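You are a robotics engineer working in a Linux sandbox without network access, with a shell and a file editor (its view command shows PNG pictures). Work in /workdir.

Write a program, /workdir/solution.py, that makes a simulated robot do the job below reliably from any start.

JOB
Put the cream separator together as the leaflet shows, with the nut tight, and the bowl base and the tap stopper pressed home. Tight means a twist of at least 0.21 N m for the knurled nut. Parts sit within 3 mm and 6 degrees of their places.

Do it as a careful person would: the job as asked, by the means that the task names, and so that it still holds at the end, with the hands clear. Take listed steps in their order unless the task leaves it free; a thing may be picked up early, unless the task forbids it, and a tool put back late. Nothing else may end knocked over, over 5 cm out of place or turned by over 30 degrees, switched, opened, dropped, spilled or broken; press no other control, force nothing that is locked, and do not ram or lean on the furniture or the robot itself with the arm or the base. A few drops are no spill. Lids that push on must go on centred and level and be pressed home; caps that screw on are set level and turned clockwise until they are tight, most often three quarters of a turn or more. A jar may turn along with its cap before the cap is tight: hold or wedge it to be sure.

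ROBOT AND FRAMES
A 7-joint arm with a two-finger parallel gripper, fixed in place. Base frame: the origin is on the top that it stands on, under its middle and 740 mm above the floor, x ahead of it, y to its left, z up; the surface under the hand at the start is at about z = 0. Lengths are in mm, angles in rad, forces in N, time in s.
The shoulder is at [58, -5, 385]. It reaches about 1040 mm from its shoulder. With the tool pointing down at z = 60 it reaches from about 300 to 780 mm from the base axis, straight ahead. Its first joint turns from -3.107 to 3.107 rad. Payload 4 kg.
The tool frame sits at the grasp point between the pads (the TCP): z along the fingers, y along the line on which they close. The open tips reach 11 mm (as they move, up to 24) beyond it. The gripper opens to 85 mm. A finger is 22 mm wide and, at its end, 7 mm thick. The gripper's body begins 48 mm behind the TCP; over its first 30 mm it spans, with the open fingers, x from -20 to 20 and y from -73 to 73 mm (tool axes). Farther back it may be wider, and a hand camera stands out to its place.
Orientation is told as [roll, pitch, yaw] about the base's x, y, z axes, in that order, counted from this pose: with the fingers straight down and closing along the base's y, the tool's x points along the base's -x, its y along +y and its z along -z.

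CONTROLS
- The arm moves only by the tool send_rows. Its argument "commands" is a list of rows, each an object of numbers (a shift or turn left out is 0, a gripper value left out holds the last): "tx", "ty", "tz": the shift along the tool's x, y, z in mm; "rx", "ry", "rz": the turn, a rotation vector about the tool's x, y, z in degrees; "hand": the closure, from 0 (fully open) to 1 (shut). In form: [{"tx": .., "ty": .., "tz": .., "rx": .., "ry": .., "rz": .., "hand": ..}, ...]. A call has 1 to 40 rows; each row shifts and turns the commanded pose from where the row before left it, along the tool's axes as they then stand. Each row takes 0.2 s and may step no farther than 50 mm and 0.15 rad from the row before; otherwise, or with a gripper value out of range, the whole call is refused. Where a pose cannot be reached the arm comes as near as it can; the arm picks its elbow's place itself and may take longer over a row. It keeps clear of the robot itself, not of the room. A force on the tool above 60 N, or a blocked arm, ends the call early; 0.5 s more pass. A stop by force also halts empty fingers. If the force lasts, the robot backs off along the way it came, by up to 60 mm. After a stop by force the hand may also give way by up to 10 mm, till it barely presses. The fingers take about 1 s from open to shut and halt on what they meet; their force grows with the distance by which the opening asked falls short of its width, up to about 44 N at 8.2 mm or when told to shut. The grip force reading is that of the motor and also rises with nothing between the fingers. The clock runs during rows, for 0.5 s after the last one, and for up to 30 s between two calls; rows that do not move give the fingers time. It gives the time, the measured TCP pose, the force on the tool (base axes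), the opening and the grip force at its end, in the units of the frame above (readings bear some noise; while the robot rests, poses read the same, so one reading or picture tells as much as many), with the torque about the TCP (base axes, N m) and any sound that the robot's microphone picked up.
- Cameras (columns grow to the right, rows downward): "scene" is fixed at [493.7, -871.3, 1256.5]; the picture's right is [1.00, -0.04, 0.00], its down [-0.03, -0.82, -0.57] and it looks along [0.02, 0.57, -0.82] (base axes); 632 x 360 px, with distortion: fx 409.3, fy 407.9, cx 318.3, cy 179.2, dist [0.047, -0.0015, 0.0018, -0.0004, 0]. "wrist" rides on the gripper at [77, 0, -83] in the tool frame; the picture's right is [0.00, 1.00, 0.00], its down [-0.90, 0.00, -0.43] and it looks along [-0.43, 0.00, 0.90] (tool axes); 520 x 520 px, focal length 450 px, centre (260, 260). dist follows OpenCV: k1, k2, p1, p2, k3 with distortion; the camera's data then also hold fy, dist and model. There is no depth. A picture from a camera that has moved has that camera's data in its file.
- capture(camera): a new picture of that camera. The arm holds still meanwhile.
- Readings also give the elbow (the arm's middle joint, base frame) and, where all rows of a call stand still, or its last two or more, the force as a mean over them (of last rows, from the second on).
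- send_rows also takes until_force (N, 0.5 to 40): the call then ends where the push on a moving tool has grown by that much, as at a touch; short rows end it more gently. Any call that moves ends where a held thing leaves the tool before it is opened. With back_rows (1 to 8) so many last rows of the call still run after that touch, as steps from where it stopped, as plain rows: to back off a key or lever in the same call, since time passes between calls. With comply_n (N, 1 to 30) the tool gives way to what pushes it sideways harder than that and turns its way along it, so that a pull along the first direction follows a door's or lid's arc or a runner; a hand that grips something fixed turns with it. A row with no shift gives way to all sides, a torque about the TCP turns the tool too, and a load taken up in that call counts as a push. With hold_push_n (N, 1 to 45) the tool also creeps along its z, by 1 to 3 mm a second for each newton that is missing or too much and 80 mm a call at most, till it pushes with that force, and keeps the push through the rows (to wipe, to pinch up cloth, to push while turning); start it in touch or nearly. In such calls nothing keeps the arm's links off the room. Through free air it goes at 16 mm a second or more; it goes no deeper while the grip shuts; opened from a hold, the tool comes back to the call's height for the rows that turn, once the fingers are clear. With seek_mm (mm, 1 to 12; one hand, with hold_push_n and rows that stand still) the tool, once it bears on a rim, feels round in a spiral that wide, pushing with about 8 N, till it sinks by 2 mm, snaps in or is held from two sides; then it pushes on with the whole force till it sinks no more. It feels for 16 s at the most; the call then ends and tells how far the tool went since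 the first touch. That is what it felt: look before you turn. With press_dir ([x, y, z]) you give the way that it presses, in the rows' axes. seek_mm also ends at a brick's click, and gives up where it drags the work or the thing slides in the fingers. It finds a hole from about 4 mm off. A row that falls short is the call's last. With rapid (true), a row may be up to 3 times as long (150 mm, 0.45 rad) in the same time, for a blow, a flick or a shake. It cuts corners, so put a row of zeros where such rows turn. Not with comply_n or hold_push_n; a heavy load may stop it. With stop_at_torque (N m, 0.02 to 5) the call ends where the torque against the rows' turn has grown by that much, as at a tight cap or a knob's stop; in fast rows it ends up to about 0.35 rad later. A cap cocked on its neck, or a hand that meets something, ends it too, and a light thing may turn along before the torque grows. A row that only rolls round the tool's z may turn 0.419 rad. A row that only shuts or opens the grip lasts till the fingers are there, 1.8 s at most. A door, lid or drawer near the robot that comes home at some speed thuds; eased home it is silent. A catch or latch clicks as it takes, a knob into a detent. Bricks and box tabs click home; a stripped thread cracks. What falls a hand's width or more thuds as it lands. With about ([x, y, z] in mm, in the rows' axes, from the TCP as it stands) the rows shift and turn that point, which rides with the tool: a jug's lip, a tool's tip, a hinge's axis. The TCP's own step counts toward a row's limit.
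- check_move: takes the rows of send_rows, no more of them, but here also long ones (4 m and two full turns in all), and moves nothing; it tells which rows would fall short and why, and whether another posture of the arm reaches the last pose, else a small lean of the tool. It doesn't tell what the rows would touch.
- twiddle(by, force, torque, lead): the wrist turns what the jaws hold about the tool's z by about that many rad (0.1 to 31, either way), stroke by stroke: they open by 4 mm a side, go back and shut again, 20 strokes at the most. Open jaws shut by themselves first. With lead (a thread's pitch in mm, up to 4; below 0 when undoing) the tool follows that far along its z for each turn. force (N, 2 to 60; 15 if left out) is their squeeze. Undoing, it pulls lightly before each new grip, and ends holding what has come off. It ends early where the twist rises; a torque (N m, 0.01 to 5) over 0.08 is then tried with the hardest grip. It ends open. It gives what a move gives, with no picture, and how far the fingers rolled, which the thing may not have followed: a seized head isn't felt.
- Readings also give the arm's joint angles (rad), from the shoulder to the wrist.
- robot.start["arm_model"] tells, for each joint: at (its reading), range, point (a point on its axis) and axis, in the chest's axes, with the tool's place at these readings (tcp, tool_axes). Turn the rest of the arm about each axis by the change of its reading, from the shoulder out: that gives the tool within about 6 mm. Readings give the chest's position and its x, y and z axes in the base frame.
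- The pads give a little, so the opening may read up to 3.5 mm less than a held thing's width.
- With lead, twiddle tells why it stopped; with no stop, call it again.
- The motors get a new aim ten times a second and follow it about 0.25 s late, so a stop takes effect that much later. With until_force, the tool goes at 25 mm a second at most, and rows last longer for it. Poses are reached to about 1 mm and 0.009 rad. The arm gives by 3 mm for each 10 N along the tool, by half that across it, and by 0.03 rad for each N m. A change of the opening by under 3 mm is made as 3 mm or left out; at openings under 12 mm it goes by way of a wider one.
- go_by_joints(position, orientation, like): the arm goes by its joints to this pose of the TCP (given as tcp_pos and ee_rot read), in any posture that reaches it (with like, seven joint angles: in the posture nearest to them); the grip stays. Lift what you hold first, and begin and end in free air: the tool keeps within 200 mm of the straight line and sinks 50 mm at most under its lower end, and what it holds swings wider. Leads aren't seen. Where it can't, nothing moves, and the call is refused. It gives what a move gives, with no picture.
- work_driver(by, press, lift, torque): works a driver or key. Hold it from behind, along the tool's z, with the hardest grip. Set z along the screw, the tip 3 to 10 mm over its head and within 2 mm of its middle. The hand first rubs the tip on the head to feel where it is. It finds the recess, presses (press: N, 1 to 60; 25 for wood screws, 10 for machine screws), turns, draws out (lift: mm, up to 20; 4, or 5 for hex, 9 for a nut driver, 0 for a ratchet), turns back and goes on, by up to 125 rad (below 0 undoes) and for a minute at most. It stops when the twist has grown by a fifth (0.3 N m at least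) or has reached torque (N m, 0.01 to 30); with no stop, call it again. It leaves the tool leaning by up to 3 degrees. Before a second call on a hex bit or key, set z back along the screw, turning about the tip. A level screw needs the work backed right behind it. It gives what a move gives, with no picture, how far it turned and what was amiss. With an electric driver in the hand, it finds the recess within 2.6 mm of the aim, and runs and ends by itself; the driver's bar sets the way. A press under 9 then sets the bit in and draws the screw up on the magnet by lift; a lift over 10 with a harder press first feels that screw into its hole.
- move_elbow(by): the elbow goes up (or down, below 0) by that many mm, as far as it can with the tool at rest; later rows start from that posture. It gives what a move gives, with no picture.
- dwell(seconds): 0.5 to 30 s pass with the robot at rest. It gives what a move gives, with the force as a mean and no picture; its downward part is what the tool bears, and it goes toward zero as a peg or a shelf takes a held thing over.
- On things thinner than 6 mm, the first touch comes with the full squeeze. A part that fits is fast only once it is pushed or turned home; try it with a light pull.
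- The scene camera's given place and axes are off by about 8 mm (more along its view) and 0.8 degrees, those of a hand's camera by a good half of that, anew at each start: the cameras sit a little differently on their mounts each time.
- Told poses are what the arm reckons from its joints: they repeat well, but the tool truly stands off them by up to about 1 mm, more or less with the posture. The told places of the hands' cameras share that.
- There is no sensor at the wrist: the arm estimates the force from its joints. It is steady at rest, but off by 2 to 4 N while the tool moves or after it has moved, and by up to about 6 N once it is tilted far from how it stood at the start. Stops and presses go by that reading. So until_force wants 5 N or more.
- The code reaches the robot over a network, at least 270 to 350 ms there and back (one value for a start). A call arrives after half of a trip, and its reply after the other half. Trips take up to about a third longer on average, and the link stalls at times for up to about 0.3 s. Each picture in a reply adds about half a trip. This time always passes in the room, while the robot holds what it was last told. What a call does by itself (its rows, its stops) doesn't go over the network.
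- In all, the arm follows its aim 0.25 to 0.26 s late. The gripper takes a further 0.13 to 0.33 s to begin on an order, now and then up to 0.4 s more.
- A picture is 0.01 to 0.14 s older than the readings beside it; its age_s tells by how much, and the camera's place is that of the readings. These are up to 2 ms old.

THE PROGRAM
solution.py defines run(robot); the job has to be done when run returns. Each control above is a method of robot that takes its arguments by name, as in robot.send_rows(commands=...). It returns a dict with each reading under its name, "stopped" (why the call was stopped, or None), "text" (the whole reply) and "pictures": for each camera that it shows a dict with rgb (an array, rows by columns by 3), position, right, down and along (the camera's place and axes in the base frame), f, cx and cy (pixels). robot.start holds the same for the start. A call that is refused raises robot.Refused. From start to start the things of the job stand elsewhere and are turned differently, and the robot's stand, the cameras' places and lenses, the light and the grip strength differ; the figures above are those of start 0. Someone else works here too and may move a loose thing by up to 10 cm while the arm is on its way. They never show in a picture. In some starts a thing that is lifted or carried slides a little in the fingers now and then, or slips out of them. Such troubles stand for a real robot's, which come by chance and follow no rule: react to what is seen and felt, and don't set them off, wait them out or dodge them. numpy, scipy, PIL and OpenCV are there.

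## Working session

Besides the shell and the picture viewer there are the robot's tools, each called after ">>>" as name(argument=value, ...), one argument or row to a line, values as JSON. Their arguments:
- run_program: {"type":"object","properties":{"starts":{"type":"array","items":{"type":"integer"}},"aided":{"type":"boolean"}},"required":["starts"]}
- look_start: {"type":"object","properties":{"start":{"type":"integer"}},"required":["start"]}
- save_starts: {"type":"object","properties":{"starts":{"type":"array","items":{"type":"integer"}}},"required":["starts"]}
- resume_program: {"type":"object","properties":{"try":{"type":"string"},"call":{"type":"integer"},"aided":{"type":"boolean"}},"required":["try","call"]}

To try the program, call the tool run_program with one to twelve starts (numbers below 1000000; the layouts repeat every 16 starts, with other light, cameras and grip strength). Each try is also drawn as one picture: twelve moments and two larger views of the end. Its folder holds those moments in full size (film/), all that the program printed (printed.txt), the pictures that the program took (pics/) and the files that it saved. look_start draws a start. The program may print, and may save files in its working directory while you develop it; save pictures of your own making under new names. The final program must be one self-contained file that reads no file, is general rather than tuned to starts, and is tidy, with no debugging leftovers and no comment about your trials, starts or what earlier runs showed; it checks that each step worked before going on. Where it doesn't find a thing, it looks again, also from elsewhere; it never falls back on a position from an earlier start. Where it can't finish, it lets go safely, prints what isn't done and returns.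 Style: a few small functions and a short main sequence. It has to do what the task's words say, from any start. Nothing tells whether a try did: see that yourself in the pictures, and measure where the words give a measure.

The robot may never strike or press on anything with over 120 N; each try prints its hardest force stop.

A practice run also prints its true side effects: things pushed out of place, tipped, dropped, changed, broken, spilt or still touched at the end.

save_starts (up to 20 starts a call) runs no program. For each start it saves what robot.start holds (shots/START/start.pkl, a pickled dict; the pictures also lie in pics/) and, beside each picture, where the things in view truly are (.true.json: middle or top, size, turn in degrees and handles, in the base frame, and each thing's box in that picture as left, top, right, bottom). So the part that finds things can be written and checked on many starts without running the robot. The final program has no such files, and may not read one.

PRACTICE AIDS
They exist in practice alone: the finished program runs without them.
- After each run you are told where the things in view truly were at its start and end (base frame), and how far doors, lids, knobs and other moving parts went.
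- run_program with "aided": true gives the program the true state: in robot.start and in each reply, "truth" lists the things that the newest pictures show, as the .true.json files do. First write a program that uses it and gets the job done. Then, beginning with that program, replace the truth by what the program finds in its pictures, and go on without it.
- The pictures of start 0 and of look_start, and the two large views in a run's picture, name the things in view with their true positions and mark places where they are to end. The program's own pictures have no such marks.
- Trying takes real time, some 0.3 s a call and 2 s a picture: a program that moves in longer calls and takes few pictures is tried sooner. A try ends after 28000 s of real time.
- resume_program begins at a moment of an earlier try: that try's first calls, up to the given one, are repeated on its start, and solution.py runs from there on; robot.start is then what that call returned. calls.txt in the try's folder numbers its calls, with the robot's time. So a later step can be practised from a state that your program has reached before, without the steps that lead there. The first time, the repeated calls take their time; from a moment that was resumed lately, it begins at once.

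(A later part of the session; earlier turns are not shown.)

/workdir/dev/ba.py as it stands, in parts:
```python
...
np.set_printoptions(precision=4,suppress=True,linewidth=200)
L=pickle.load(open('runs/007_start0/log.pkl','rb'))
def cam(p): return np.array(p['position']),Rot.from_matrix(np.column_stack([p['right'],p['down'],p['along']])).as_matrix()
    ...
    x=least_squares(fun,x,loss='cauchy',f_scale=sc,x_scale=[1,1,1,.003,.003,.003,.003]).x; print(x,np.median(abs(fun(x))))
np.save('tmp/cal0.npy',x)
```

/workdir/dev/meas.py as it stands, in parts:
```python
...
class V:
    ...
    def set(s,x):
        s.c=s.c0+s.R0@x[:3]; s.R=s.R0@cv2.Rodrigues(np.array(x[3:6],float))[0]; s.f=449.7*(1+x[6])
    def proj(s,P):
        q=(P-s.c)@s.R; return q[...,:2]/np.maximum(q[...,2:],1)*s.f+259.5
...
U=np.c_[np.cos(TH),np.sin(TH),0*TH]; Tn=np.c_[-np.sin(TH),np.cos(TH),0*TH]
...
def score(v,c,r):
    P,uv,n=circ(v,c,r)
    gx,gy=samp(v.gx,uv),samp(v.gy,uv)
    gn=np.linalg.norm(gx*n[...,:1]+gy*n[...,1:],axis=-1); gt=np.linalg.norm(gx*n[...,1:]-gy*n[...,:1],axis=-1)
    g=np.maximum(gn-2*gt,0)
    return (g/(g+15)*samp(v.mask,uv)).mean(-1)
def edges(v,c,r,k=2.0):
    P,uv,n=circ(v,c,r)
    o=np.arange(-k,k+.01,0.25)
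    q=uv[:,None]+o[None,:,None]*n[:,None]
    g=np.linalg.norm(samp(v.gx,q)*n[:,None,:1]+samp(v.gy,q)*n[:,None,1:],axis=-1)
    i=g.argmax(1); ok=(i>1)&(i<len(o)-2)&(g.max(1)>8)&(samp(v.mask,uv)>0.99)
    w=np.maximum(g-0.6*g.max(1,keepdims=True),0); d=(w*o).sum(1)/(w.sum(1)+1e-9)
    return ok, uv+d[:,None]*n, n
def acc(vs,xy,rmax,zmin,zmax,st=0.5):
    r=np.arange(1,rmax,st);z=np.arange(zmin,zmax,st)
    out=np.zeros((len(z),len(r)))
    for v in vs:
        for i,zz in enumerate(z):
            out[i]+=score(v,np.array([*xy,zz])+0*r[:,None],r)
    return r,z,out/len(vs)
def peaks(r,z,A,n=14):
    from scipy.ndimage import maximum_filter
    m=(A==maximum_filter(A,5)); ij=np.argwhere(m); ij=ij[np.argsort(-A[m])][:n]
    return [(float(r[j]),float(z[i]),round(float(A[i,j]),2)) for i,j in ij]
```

```bash
cd /workdir; cat > tmp/t.py <<'EOF'
import sys; sys.path.insert(0,'dev')
from meas import *
L=pickle.load(open('runs/007_start0/log.pkl','rb'))
objs=[('housing',(512,45.6),[5,6,7,8,9,17,18,19,20,23],[(14,52),(56.5,76)]),
('base',(671.5,45.3),[10,11,12,13,6,8,9,22],[(4.5,91),(38.5,8)]),
('hood',(584,-52),[21,22,23,24,5,6,7,8,9,12,13,38],[(7.5,67.5),(21,67)]),
('chamber',(381,-66),[29,30,31,32,1,6,8,40],[(56.5,35.5),(29,17)]),
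('tank',(244,-152),[33,34,35,36],[(8,27.5),(79,72)])]
for xy in [(389,-361),(441,-303),(493,-245),(546,-187),(333,-311),(385,-253),(437,-195)]:
    objs.append(('disc',xy,[0,1,2,3,4,37,38,39,40,41,42,43,44],[(16,33.5)]))
for mode in ('cc','tt','ct','tc'):
  vs=[V(l,mode) for l in L]; cal=np.load('tmp/cal0.npy'); cal[2]=0;cal[6]=0
  x=np.r_[cal,np.concatenate([np.r_[o[1],np.ravel(o[3])] for o in objs])]
  for it in range(4):
    for v in vs: v.set(x[:7])
    E=[];k=7
    for o in objs:
        for j in range(len(o[3])):
            for i in o[2]:
                ok,e,n=edges(vs[i],np.r_[x[k:k+2],x[k+3+2*j]],x[k+2+2*j],2.5)
                if ok.sum()>45: E.append((i,k,j,ok,e[ok],n[ok]))
        k+=2+2*len(o[3])
    def fun(x,split=False):
        for v in vs: v.set(x[:7])
        r=[((vs[i].proj(np.r_[x[k:k+2],x[k+3+2*j]]+x[k+2+2*j]*U[ok])-e)*n).sum(1) for i,k,j,ok,e,n in E]
        return r if split else np.concatenate(r)
    x=least_squares(fun,x,loss='cauchy',f_scale=0.5,x_scale='jac',max_nfev=15).x
  print(mode,x[:3],x[3:7]*1000,np.median(abs(fun(x))),len(E))
  k=7
  for o in objs: print('  ',o[0],x[k:k+2+2*len(o[3])]); k+=2+2*len(o[3])
  np.save(f'tmp/cal0_{mode}.npy',x[:7])
EOF
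python3 tmp/t.py
```

```text
cc [ 3.95  3.73 -4.8 ] [-8.61  4.08 14.22  1.18] 0.17454593943024854 133
   housing [512.25  45.74  14.1   53.31  56.98  78.17]
   base [671.76  45.74   4.83  92.39  39.09   8.43]
   hood [584.   -52.15   7.35  68.45  21.1   68.43]
   chamber [380.73 -66.67  57.01  37.41  29.51  18.28]
   tank [ 243.24 -151.6     7.83   27.76   80.14   72.88]
   disc [ 388.64 -361.53   16.13   34.28]
   disc [ 440.92 -303.52   16.11   34.37]
   disc [ 493.07 -245.61   16.07   34.24]
   disc [ 545.22 -187.63   16.09   34.4 ]
   disc [ 332.16 -310.74   16.1    34.17]
   disc [ 384.48 -252.65   16.11   34.34]
   disc [ 436.58 -194.78   16.08   34.32]
tt [ 4.27  4.25 -4.79] [-6.79  3.03 14.48  0.46] 0.28017503674157734 133
   housing [512.66  45.78  14.12  53.5   56.97  78.11]
   base [672.04  45.4    4.78  92.81  39.01   8.87]
   hood [584.04 -52.22   7.35  68.29  21.11  68.3 ]
   chamber [380.87 -66.41  57.01  37.39  29.5   18.32]
   tank [ 243.69 -151.79    7.8    27.83   80.07   73.27]
   disc [ 388.95 -361.37   16.13   34.2 ]
   disc [ 441.05 -303.4    16.14   34.2 ]
   disc [ 493.28 -245.61   16.12   33.74]
   disc [ 545.55 -187.49   16.15   33.85]
   disc [ 332.34 -310.49   16.07   34.28]
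   disc [ 384.57 -252.49   16.13   34.14]
   disc [ 436.65 -194.58   16.1    34.  ]
ct [ 4.03  3.93 -4.94] [-7.15  3.59 15.25  1.46] 0.33239059464809895 132
   housing [512.23  45.52  14.11  53.31  56.91  78.3 ]
   base [671.44  45.05   4.81  92.21  39.09   8.08]
   hood [583.53 -52.53   7.35  68.46  21.09  68.47]
   chamber [380.6  -67.14  56.92  37.75  29.45  18.68]
   tank [ 243.14 -152.73    7.8    28.78   79.79   73.84]
   disc [ 388.24 -361.8    16.1    34.34]
   disc [ 440.34 -304.04   16.12   34.28]
   disc [ 492.53 -246.09   16.11   33.83]
   disc [ 544.77 -188.05   16.13   33.82]
   disc [ 331.73 -310.98   16.04   34.59]
   disc [ 384.   -253.11   16.13   34.23]
   disc [ 436.12 -195.13   16.06   34.22]
tc [ 4.19  3.91 -4.75] [-8.34  3.28 13.64  1.99] 0.27690676514283813 130
   housing [512.76  46.04  14.12  52.81  57.    77.55]
   base [672.43  45.93   4.8   92.82  38.99   8.93]
   hood [584.56 -51.87   7.35  67.9   21.06  67.89]
   chamber [381.1  -65.96  57.06  36.81  29.54  17.71]
   tank [ 244.07 -150.47    7.85   25.72   80.59   71.22]
   disc [ 389.53 -361.05   16.11   33.87]
   disc [ 441.67 -302.99   16.1    33.97]
   disc [ 493.81 -245.13   16.09   33.89]
   disc [ 545.78 -187.1    16.08   34.21]
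   disc [ 332.96 -310.26   16.09   33.58]
   disc [ 385.13 -252.12   16.09   33.94]
   disc [ 437.23 -194.27   16.1    33.88]
```

```bash
cd /workdir; cat > tmp/t.py <<'EOF'
import sys; sys.path.insert(0,'dev')
from meas import *
L=pickle.load(open('runs/007_start0/log.pkl','rb'))
vs=[V(l) for l in L]; x=np.load('tmp/cal0_cc.npy')
for v in vs: v.set(x)
def centre(ids,xy,circles):
    def f(p): return -sum(score(vs[i],np.r_[p,z],np.array(r)) for i in ids for r,z in circles)
    g=[(xy[0]+a,xy[1]+b) for a in np.arange(-4,4.1,.5) for b in np.arange(-4,4.1,.5)]
    p=min(g,key=lambda p:f(np.array(p)))
    return minimize(f,p,method='Nelder-Mead',options=dict(initial_simplex=np.array(p)+[[0,0],[.3,0],[0,.3]],xatol=.02)).x
def mid(c,yaw): return np.array(c)+29*np.array([np.sin(np.radians(yaw)),-np.cos(np.radians(yaw))])*-1
P=dict(housing=((512.25,45.74),[5,6,7,8,9,17,18,19,20,23,24,13],75,90,None),base=((671.76,45.74),[10,11,12,13,22],45,100,None),hood=((584,-52.15),[21,22,23,24,38,37,12,13],45,75,None),disc=((436.58,-194.78),[0,1,2,3,4,37,38,39,40],35,45,None),chamber=((380.73,-66.67),range(29,33),62,45,None),tank=((243.24,-151.6),range(33,37),85,80,None),
top=((489,-137),[37,38,39,40,23,24],35,48,[(30,21),(16,42)]),distributor=((424,105),[17,18,19,20,5,6,9,28,29],35,60,[(30,4),(9,55)]),
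nut=((822,98),[15,16,11],20,16,[(14,11),(7,11)]),ring=((333,-416),[41,42,43,44],42,28,[(37,22),(31,22)]),socket=((275,-364),[41,42,43,44,45,46,47],20,35,[(14,30),(7,30)]),
milk=((567+29*np.sin(np.radians(-72)),176-29*np.cos(np.radians(-72))),[25,26,27,28,5,6,7,19],62,48,[(57,41.5),(53,41.5)]),
cream=((765+29*np.sin(np.radians(140)),391-29*np.cos(np.radians(140))),[49,50,51],62,50,[(57,45),(53,45)]),
float=((901,200),[14,15,16,10],30,28,[(25,10),(7,23)]))
ims=[]
for k,(xy,ids,rm,zm,cs) in P.items():
    if cs: xy=centre(ids,xy,cs)
    r,z,A=acc([vs[i] for i in ids],xy,rm,-3,zm,0.25 if rm<50 else 0.5)
    print(k,np.round(xy,2),peaks(r,z,A,14))
pickle.dump(P,open('tmp/P.pkl','wb'))
EOF
python3 tmp/t.py
```

```text
housing [512.25  45.74] [(14.0, 53.5, 0.71), (3.0, 65.0, 0.53), (57.0, 78.0, 0.5), (53.5, 76.5, 0.44), (5.0, 53.5, 0.42), (55.5, 73.0, 0.34), (5.0, 63.5, 0.34), (55.0, 81.0, 0.34), (70.5, 3.0, 0.29), (52.5, 51.0, 0.28), (69.5, 8.0, 0.28), (60.0, 11.0, 0.24), (9.5, 63.0, 0.19), (58.5, 40.0, 0.19)]
base [671.76  45.74] [(4.75, 92.5, 0.77), (39.0, 8.75, 0.76), (28.5, 12.75, 0.64), (31.0, 10.25, 0.62), (30.5, 8.5, 0.61), (29.25, 15.0, 0.56), (6.75, 13.25, 0.45), (36.5, -3.0, 0.31), (33.25, 19.25, 0.31), (42.25, 1.25, 0.3), (7.0, 89.75, 0.3), (31.0, 22.0, 0.27), (36.25, 15.0, 0.27), (33.25, 1.25, 0.22)]
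hood [584.   -52.15] [(7.5, 68.5, 0.86), (21.0, 68.5, 0.71), (36.0, 42.5, 0.4), (21.0, 56.75, 0.27), (36.0, 0.5, 0.17), (15.5, 53.25, 0.17), (2.75, 59.5, 0.14), (11.5, 60.75, 0.14), (3.75, 60.75, 0.14), (17.75, 59.25, 0.14), (18.5, 50.5, 0.13), (19.0, 51.5, 0.12), (11.5, 45.0, 0.12), (1.0, 53.75, 0.11)]
disc [ 436.58 -194.78] [(11.25, 34.5, 0.82), (16.0, 34.25, 0.73), (8.5, 36.0, 0.72), (30.0, 22.25, 0.44), (14.5, 39.0, 0.4), (13.5, 40.5, 0.4), (32.5, 14.5, 0.22), (32.75, 16.0, 0.22), (31.5, 17.75, 0.21), (29.5, 5.5, 0.18), (26.0, 12.5, 0.17), (6.75, 19.25, 0.16), (25.75, 0.25, 0.15), (5.0, 15.5, 0.15)]
chamber [380.73 -66.67] [(57.0, 37.5, 0.81), (29.5, 18.5, 0.7), (53.0, 36.0, 0.65), (28.0, 13.5, 0.55), (26.0, 17.0, 0.54), (27.0, 8.5, 0.48), (56.5, 33.0, 0.48), (29.5, 10.5, 0.46), (54.0, 42.0, 0.45), (25.0, 12.0, 0.43), (56.5, 5.5, 0.38), (24.0, 22.0, 0.35), (31.5, 6.0, 0.35), (52.5, 11.0, 0.35)]
tank [ 243.24 -151.6 ] [(8.0, 28.0, 0.77), (80.0, 73.0, 0.74), (77.0, 72.5, 0.72), (54.0, 10.0, 0.69), (10.0, 22.0, 0.48), (12.5, 10.5, 0.38), (13.0, 14.0, 0.36), (76.5, 39.5, 0.35), (78.5, 36.5, 0.34), (11.5, 27.5, 0.32), (10.0, 3.0, 0.32), (4.0, 16.5, 0.31), (60.5, -2.5, 0.3), (6.0, 12.5, 0.28)]
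top [ 488.62 -136.76] [(11.25, 42.25, 0.85), (30.0, 22.5, 0.68), (16.0, 42.5, 0.63), (8.25, 36.5, 0.58), (15.75, 33.5, 0.42), (13.75, 37.75, 0.37), (32.25, 17.75, 0.3), (11.5, 29.75, 0.29), (17.75, 39.0, 0.29), (13.0, 32.0, 0.22), (27.25, 11.75, 0.22), (13.25, 27.0, 0.21), (32.0, 12.75, 0.21), (29.5, 7.5, 0.21)]
distributor [423.78 104.66] [(7.25, 55.25, 0.81), (9.0, 55.0, 0.63), (30.0, 5.75, 0.49), (10.5, 17.75, 0.46), (30.75, 2.75, 0.43), (10.75, 52.5, 0.32), (10.25, 49.5, 0.26), (10.75, 40.25, 0.2), (10.75, 37.5, 0.19), (10.25, 33.75, 0.19), (10.25, 26.25, 0.18), (3.75, 47.75, 0.16), (22.25, -3.0, 0.16), (17.5, 35.5, 0.15)]
nut [824.23  99.38] [(7.25, 11.25, 0.82), (14.0, 11.0, 0.69), (10.5, 15.25, 0.39), (11.25, 6.75, 0.37), (15.75, 1.25, 0.35), (18.75, 5.5, 0.27), (16.75, -2.25, 0.21), (18.5, 0.0, 0.21), (6.5, 0.5, 0.21), (2.5, 5.25, 0.21), (1.0, 3.75, 0.15), (4.25, -0.25, 0.14), (1.75, -2.25, 0.13), (2.5, 1.5, 0.12)]
ring [ 332.81 -416.37] [(37.0, 22.0, 0.59), (30.75, 19.5, 0.54), (31.5, 22.25, 0.51), (35.25, 11.75, 0.35), (35.75, 14.5, 0.34), (35.0, 15.25, 0.34), (33.25, 27.75, 0.29), (40.25, 16.0, 0.28), (29.25, 26.5, 0.26), (28.25, 24.75, 0.26), (40.25, 2.5, 0.24), (40.0, 3.25, 0.24), (40.0, 7.5, 0.23), (40.0, 6.75, 0.22)]
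socket [ 273.97 -363.38] [(6.5, 30.5, 0.82), (14.0, 30.5, 0.46), (14.0, 8.5, 0.27), (10.75, 25.0, 0.24), (8.75, 22.25, 0.19), (12.75, 22.75, 0.15), (4.5, 17.25, 0.15), (13.75, 21.5, 0.15), (18.5, 16.25, 0.14), (17.25, 14.25, 0.14), (19.25, 10.5, 0.14), (16.0, 2.75, 0.14), (10.0, 1.0, 0.14), (13.25, 1.25, 0.13)]
milk [539.31 166.53] [(57.0, 41.5, 0.53), (53.0, 40.5, 0.52), (41.0, 10.0, 0.47), (56.0, 37.0, 0.36), (52.5, 47.0, 0.28), (53.0, 10.5, 0.28), (41.5, 0.0, 0.24), (39.0, 2.5, 0.23), (56.0, 5.0, 0.22), (37.5, 16.5, 0.22), (49.0, 17.0, 0.21), (40.0, 20.0, 0.19), (46.0, 0.0, 0.19), (47.5, 14.0, 0.17)]
cream [783.75 412.36] [(57.0, 45.5, 0.81), (53.0, 45.0, 0.71), (33.5, 11.0, 0.38), (56.5, 7.0, 0.35), (29.0, 15.0, 0.3), (24.0, 10.5, 0.25), (14.5, 26.5, 0.24), (56.5, 1.5, 0.23), (53.0, 10.5, 0.23), (32.5, 19.5, 0.23), (35.5, 18.5, 0.23), (12.5, 27.5, 0.22), (54.0, 2.5, 0.22), (26.5, 9.5, 0.22)]
float [902.62 200.89] [(24.75, 11.0, 0.61), (6.25, 22.5, 0.45), (7.0, 11.5, 0.42), (24.75, 0.5, 0.32), (1.5, 9.0, 0.25), (1.0, 25.0, 0.25), (17.75, 15.0, 0.25), (3.25, 20.25, 0.24), (4.0, 9.0, 0.24), (1.0, 1.75, 0.23), (16.0, -3.0, 0.21), (18.25, -3.0, 0.2), (9.5, -1.25, 0.2), (8.0, -1.0, 0.2)]
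```

View /workdir/tmp/d.png

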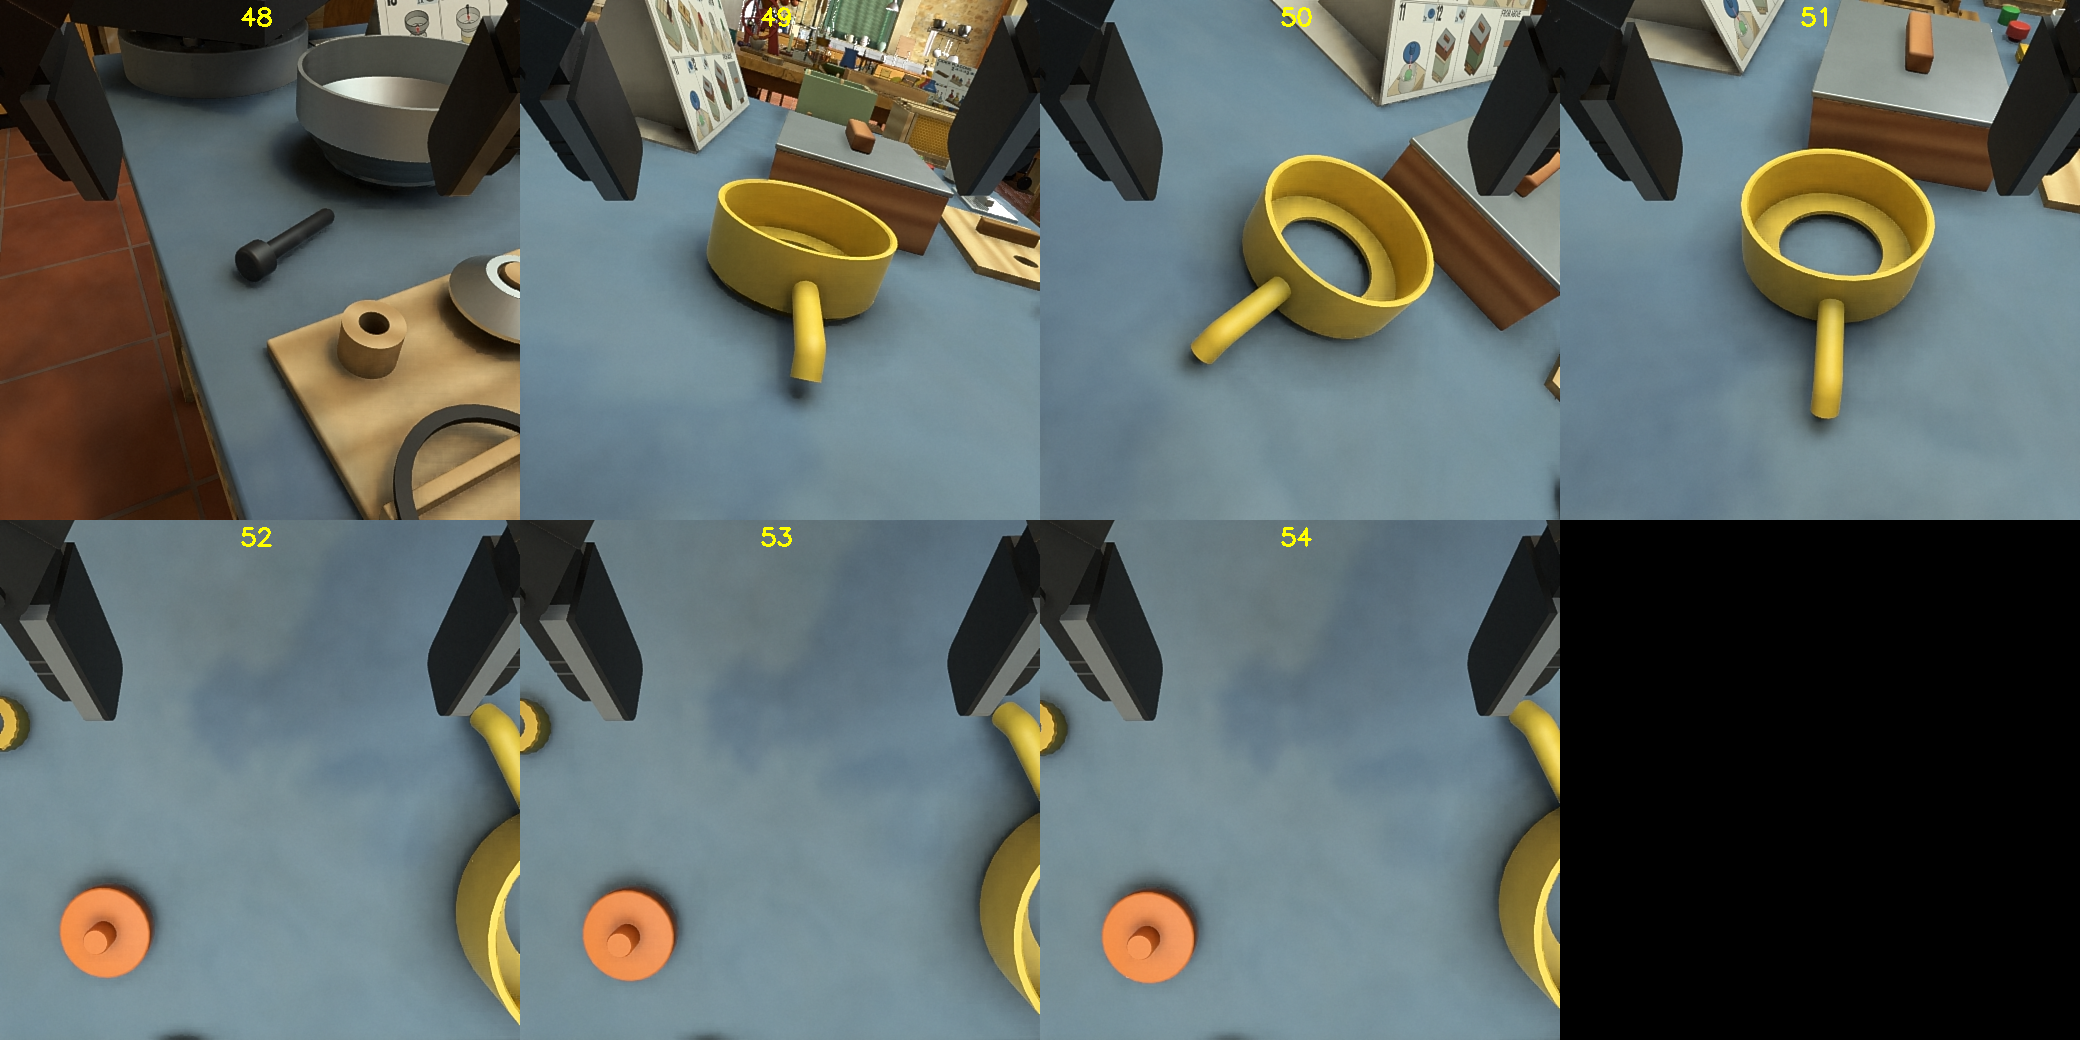

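```bash
cd /workdir; cat > dev/exp0.py <<'EOF'
import numpy as np, cv2, pickle, time
from scipy.spatial.transform import Rotation
np.set_printoptions(precision=2,suppress=True,linewidth=200)
UP = np.array([0.0, 0.0, 1.0])
DOWN_POSE = np.diag([-1.0, 1.0, -1.0])
CAMERA_AT = np.array([76.9, 0.0, -83.3])
CAMERA_AXES = np.array([[0, 1, 0], [-0.9026, 0, -0.4305], [-0.4305, 0, 0.9026]]).T
def turn(vector): return Rotation.from_rotvec(vector).as_matrix()
def turn_of(matrix): return Rotation.from_matrix(matrix).as_rotvec()
def wrap(a): return (a + np.pi) % (2 * np.pi) - np.pi
def level(a): return np.array([np.cos(a), np.sin(a), 0.0])
def bearing(p): return np.arctan2(p[1], p[0] - 60)
def tool_axes(heading, lean=0.0):
    return turn(heading * UP) @ turn([0, -lean, np.pi*0]) @ np.diag([1.0, -1.0, -1.0])
def tipping(a,b):
    c=np.cross(a,b); s=np.linalg.norm(c)
    return c*np.arctan2(s,a@b)/max(s,1e-12)
def split(R):
    lean=tipping(-UP,R[:,2]); x=turn(-lean)@R[:,0]
    return np.arctan2(x[1],x[0]),lean
def reach(w): return np.sqrt(57.5**2-(w/2-5.5)**2)-33
def closure(w): return float(np.clip(1-w/85,0,1))
LOG=[]
class Arm:
    def __init__(s,robot):
        s.robot=robot; s.shift=np.zeros(3); s.twist=np.eye(3); s.note(robot.start)
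    def note(s,r):
        s.r=r; s.p=np.array(r['tcp_pos'])+s.shift; s.R=s.twist@Rotation.from_euler('xyz',r['ee_rot']).as_matrix()@DOWN_POSE
        return r
    def say(s,t):
        r=s.r; print(f"{t:14s} t={r['clock']} p={s.p} F={r['ft_force']} M={r['moment']} w={r['gripper_width']} g={r['grip_force']} stop={r['stopped']}", {k:v for k,v in r.items() if k not in ('stopped','text','clock','tcp_pos','ee_rot','ft_force','moment','gripper_width','grip_force','joint angles','elbow','chest position','chest axes','truth','pictures')} or '')
    def rows(s,p,R,step):
        h0,l0=split(s.R); h1,l1=split(R)
        b0=bearing(s.p); b1=bearing(p); j7=s.r['joint angles'][6]
        h0=b0+j7+wrap(h0-b0-j7); h1=b1+wrap(h1-b1)
        d=np.linalg.norm(p-s.p)
        n=int(max(1,np.ceil(d/step),np.ceil((abs(h1-h0)+np.linalg.norm(l1-l0))/0.14)))
        poses=[(s.p+(p-s.p)*u, turn(l0+(l1-l0)*u)@tool_axes(h0+(h1-h0)*u)) for u in np.arange(n+1)/n]
        last=poses[-1][0]-poses[-2][0]; ln=np.linalg.norm(last)
        if ln>6: poses.insert(-1,(p-last/ln*3,R))
        elif ln<2.5: poses.insert(-1,(p+3*UP,R))
        out=[]
        for (pa,Ra),(pb,Rb) in zip(poses,poses[1:]):
            out.append(dict(zip(('tx','ty','tz','rx','ry','rz'),map(float,[*Ra.T@(pb-pa),*np.degrees(turn_of(Ra.T@Rb))]))))
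        return out
    def move(s,p,R=None,step=35,tag='move',**kw):
        R=s.R if R is None else R; p=np.array(p,float)
        rows=s.rows(p,R,step)
        for i in range(0,len(rows),40):
            s.note(s.robot.send_rows(commands=rows[i:i+40],**kw))
            if s.r['stopped']: break
        s.say(tag); print('      err',s.p-p,turn_of(s.R@R.T)*1000,np.array(s.r['joint angles']))
    def grip(s,w):
        s.note(s.robot.send_rows(commands=[dict(hand=closure(w))])); s.say(f'grip {w}')
    def look(s,name):
        r=s.robot.capture(camera='wrist'); pic=r['pictures']['wrist']
        LOG.append(dict(name=name,pic=pic,r={k:v for k,v in s.r.items() if k!='pictures'},truth=r.get('truth')))
        pickle.dump(LOG,open('log.pkl','wb'))
        C=Rotation.from_matrix(np.column_stack([pic['right'],pic['down'],pic['along']])).as_matrix()
        R=Rotation.from_matrix(C@CAMERA_AXES.T).as_matrix(); p=pic['position']-R@CAMERA_AT
        s.shift=s.shift+p-s.p; s.twist=R@s.R.T@s.twist; s.p,s.R=p,R
        print('   look',len(LOG)-1,name,s.shift,turn_of(s.twist)*1000)
        return r
    def truth(s,name):
        r=s.robot.capture(camera='scene')
        for t in r.get('truth') or []:
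            if t['name']==name: print('   TRUTH',t)
def pick(A,name,xy,z,w,swing,lean=0,gap=14,squeeze=9,depth=0,safe=200):
    c=np.array([*xy,z]); R=tool_axes(bearing(c)+swing,lean)
    p=c-R[:,2]*(reach(w)-depth)
    A.move([*A.p[:2],max(safe,A.p[2])]); A.grip(min(85,w+gap)); A.move([*p[:2],safe],R); A.move(p+UP*60,R); A.look(name+' before')
    A.move(p+UP*20,R); A.move(p,R,until_force=8,tag='down'); A.grip(w-squeeze); A.look(name+' gripped')
    held=(A.R.T@(np.array([*xy,0])-A.p),A.R.copy())
    A.move(A.p+UP*30,step=10,tag='lift'); A.move([*A.p[:2],safe]); 
    return held
def place(A,name,held,z0,seat,clear,w,dh,gap=10,force=8,safe=200,H=(512.25,45.74),open_=True):
    off,R=held
    R=turn(UP*dh)@R
    p=np.array([*H,seat-z0])-R@off
    A.move([*p[:2],max(A.p[2],p[2]+clear+5)],R); A.move(p+UP*clear,R); A.look(name+' held'); A.move(p+UP*clear,R)
    print('   expect z',p[2])
    A.move(p-UP*(6+force*0.3),R,step=10,until_force=force,tag='seat'); print(A.r['text'])
    A.note(A.robot.dwell(seconds=0.5)); A.say('dwell')
    if open_:
        A.grip(min(85,w+gap)); A.move(A.p+UP*clear,R,step=15); A.look(name+' placed')
EOF
cp dev/exp0.py solution.py; cat >> solution.py <<'EOF'
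def run(robot):
    A=Arm(robot)
    A.move([520,0,330],tool_axes(0.0))
    h=pick(A,'base',(671.76,45.74),62,13,0,gap=25)
    place(A,'base',h,0,53,30,13,0,force=30)
    A.grip(0); R=tool_axes(0.1)
    A.move([512.25,45.74,145+24+8],R); A.move([512.25,45.74,145+24-25],R,step=10,until_force=40,tag='press'); print(A.r['text'])
    A.move([512.25,45.74,230],R); A.grip(85); A.look('base pressed')
    sw=np.radians(48)-bearing([332.8,-416.4])
    h=pick(A,'ring',(332.81,-416.37),17,74,sw,gap=11,squeeze=4)
    A.look('ring lifted')
    place(A,'ring',h,18,61,90,74,-0.8,gap=4)
    A.truth('sealing ring')
    h=pick(A,'distributor',(423.78,104.66),35,18,-1.0,gap=20)
    place(A,'distributor',h,0,65,85,18,0.8)
    A.truth('milk distributor')
    for xy in [(545.22,-187.63),(493.07,-245.61)]:
        h=pick(A,'disc',xy,17,60,np.radians(3)-bearing(xy),gap=12)
        place(A,'disc',h,20,70,80,60,0,gap=8)
        A.truth('bowl disc')
EOF
```

```text
(no output)
```

>>> run_program(
  starts=[0],
  aided=true,
)

```text
start 0: the program ran to its end; ended at 171 s after 112 calls; force stops 0; side effects: none; picture: runs/008_start0/film.png
truly, at the start (base frame, mm): sealing ring middle [333.0, -416.0, 20.0], turned 48.0 degrees; milk distributor middle [424.0, 105.0, 28.0], turned 39.0 degrees; bowl disc middle [389.0, -361.0, 27.0], turned 48.0 degrees; bowl disc middle [441.0, -303.0, 27.0], turned 48.0 degrees; bowl disc middle [493.0, -245.0, 27.0], turned 48.0 degrees; bowl disc middle [546.0, -187.0, 27.0], turned 48.0 degrees; bowl disc middle [333.0, -311.0, 27.0], turned 48.0 degrees; bowl disc middle [385.0, -253.0, 27.0], turned 48.0 degrees; bowl disc middle [437.0, -195.0, 27.0], turned 48.0 degrees; top disc middle [489.0, -137.0, 31.0], turned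 48.0 degrees; bowl hood middle [584.0, -52.0, 34.0], turned 51.0 degrees; milk spout middle [567.0, 176.0, 21.0], turned -72.0 degrees; cream spout middle [765.0, 391.0, 23.0], turned 140.0 degrees; float chamber middle [381.0, -66.0, 19.0], turned 47.0 degrees; float middle [901.0, 200.0, 12.0], turned 141.0 degrees; milk tank middle [244.0, -152.0, 37.0], turned 47.0 degrees
truly, at the end (base frame, mm): sealing ring middle [333.0, -416.0, 20.0], turned 48.0 degrees; milk distributor middle [349.0, 65.0, 28.0], turned 38.0 degrees; bowl disc middle [389.0, -361.0, 27.0], turned 48.0 degrees; bowl disc middle [441.0, -303.0, 27.0], turned 48.0 degrees; bowl disc middle [512.0, 46.0, 78.0], turned 50.0 degrees; bowl disc middle [512.0, 47.0, 74.0], turned 48.0 degrees; bowl disc middle [333.0, -311.0, 27.0], turned 48.0 degrees; bowl disc middle [385.0, -253.0, 27.0], turned 48.0 degrees; bowl disc middle [437.0, -195.0, 27.0], turned 48.0 degrees; top disc middle [489.0, -137.0, 31.0], turned 48.0 degrees; bowl hood middle [584.0, -52.0, 34.0], turned 51.0 degrees; milk spout middle [567.0, 176.0, 21.0], turned -72.0 degrees; cream spout middle [765.0, 391.0, 23.0], turned 140.0 degrees; float chamber middle [381.0, -66.0, 19.0], turned 47.0 degrees; float middle [901.0, 200.0, 12.0], turned 141.0 degrees; milk tank middle [244.0, -152.0, 37.0], turned 47.0 degrees
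row 8': "the force on the tool changed by as much as was asked; the commanded pose now lies on the row's line, as far along as the tool got"}
      err [ 0.23 -0.35 21.11] [-3.7  -0.07  0.17] [ 0.1   0.79 -0.01  1.82  0.04  0.53 -0.08]
clock: 165.4
tcp_pos: [513.7, 45.8, 98.1]
ee_rot: [0.01, -0.004, -3.086]
ft_force: [-2.2, 0.8, 1.8]
moment: [-0.19, -0.19, -0.03]
gripper_width: 58.1
grip_force: 25.8
joint angles: [0.099, 0.794, -0.009, 1.824, 0.035, 0.529, -0.08]
elbow: [359.0, 24.0, 680.1]
joints allow a turn about the tool's z of: [4.014, -4.014]
chest position: [0.0, 0.0, 384.8]
chest axes: [[1.0, 0.0, 0.0], [0.0, 1.0, 0.0], [0.0, 0.0, 1.0]]
stopped in row 8: the force on the tool changed by as much as was asked; the commanded pose now lies on the row's line, as far along as the tool got
dwell          t=166.7 p=[512.91  45.42  98.55] F=[-1.8, 0.9, 1.2] M=[-0.2, -0.16, -0.02] w=58.1 g=25.7 stop=None {'mean force': [-1.82, 0.86, 1.25]}
grip 68        t=168.1 p=[512.91  45.42  98.65] F=[-1.8, 1.0, 0.7] M=[-0.21, -0.17, -0.02] w=67.9 g=0.2 stop=None {'mean force': [-1.74, 0.95, 0.85], "joints allow a turn about the tool's z of": [4.014, -4.014]}
move           t=170.3 p=[513.31  44.92 177.65] F=[-2.4, 0.2, -0.4] M=[-0.03, -0.32, -0.14] w=67.9 g=0.0 stop=None {"joints allow a turn about the tool's z of": [4.014, -4.014]}
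      err [ 0.4 -0.5 -1. ] [ 3.35 -0.68  0.16] [ 0.09  0.64 -0.02  1.78  0.02  0.72 -0.07]
   look 21 disc placed [-0.89 -0.18  0.01] [ 2.03 -1.49  0.18]
   TRUTH {'name': 'bowl disc', 'centre': [389.0, -361.0, 27.0], 'size': [60.0, 60.0, 14.0], 'yaw': 48.0, 'tilt': 0, 'foot_top_z': [20.0, 34.0]}
   TRUTH {'name': 'bowl disc', 'centre': [441.0, -303.0, 27.0], 'size': [60.0, 60.0, 14.0], 'yaw': 48.0, 'tilt': 0, 'foot_top_z': [20.0, 34.0]}
   TRUTH {'name': 'bowl disc', 'centre': [512.0, 46.0, 78.0], 'size': [60.0, 60.0, 14.0], 'yaw': 50.0, 'tilt': 0, 'foot_top_z': [71.0, 85.0]}
   TRUTH {'name': 'bowl disc', 'centre': [512.0, 47.0, 74.0], 'size': [60.0, 60.0, 14.0], 'yaw': 48.0, 'tilt': 0, 'foot_top_z': [67.0, 81.0]}
   TRUTH {'name': 'bowl disc', 'centre': [333.0, -311.0, 27.0], 'size': [60.0, 60.0, 14.0], 'yaw': 48.0, 'tilt': 0, 'foot_top_z': [20.0, 34.0]}
   TRUTH {'name': 'bowl disc', 'centre': [385.0, -253.0, 27.0], 'size': [60.0, 60.0, 14.0], 'yaw': 48.0, 'tilt': 0, 'foot_top_z': [20.0, 34.0]}
   TRUTH {'name': 'bowl disc', 'centre': [437.0, -195.0, 27.0], 'size': [60.0, 60.0, 14.0], 'yaw': 48.0, 'tilt': 0, 'foot_top_z': [20.0, 34.0]}
```

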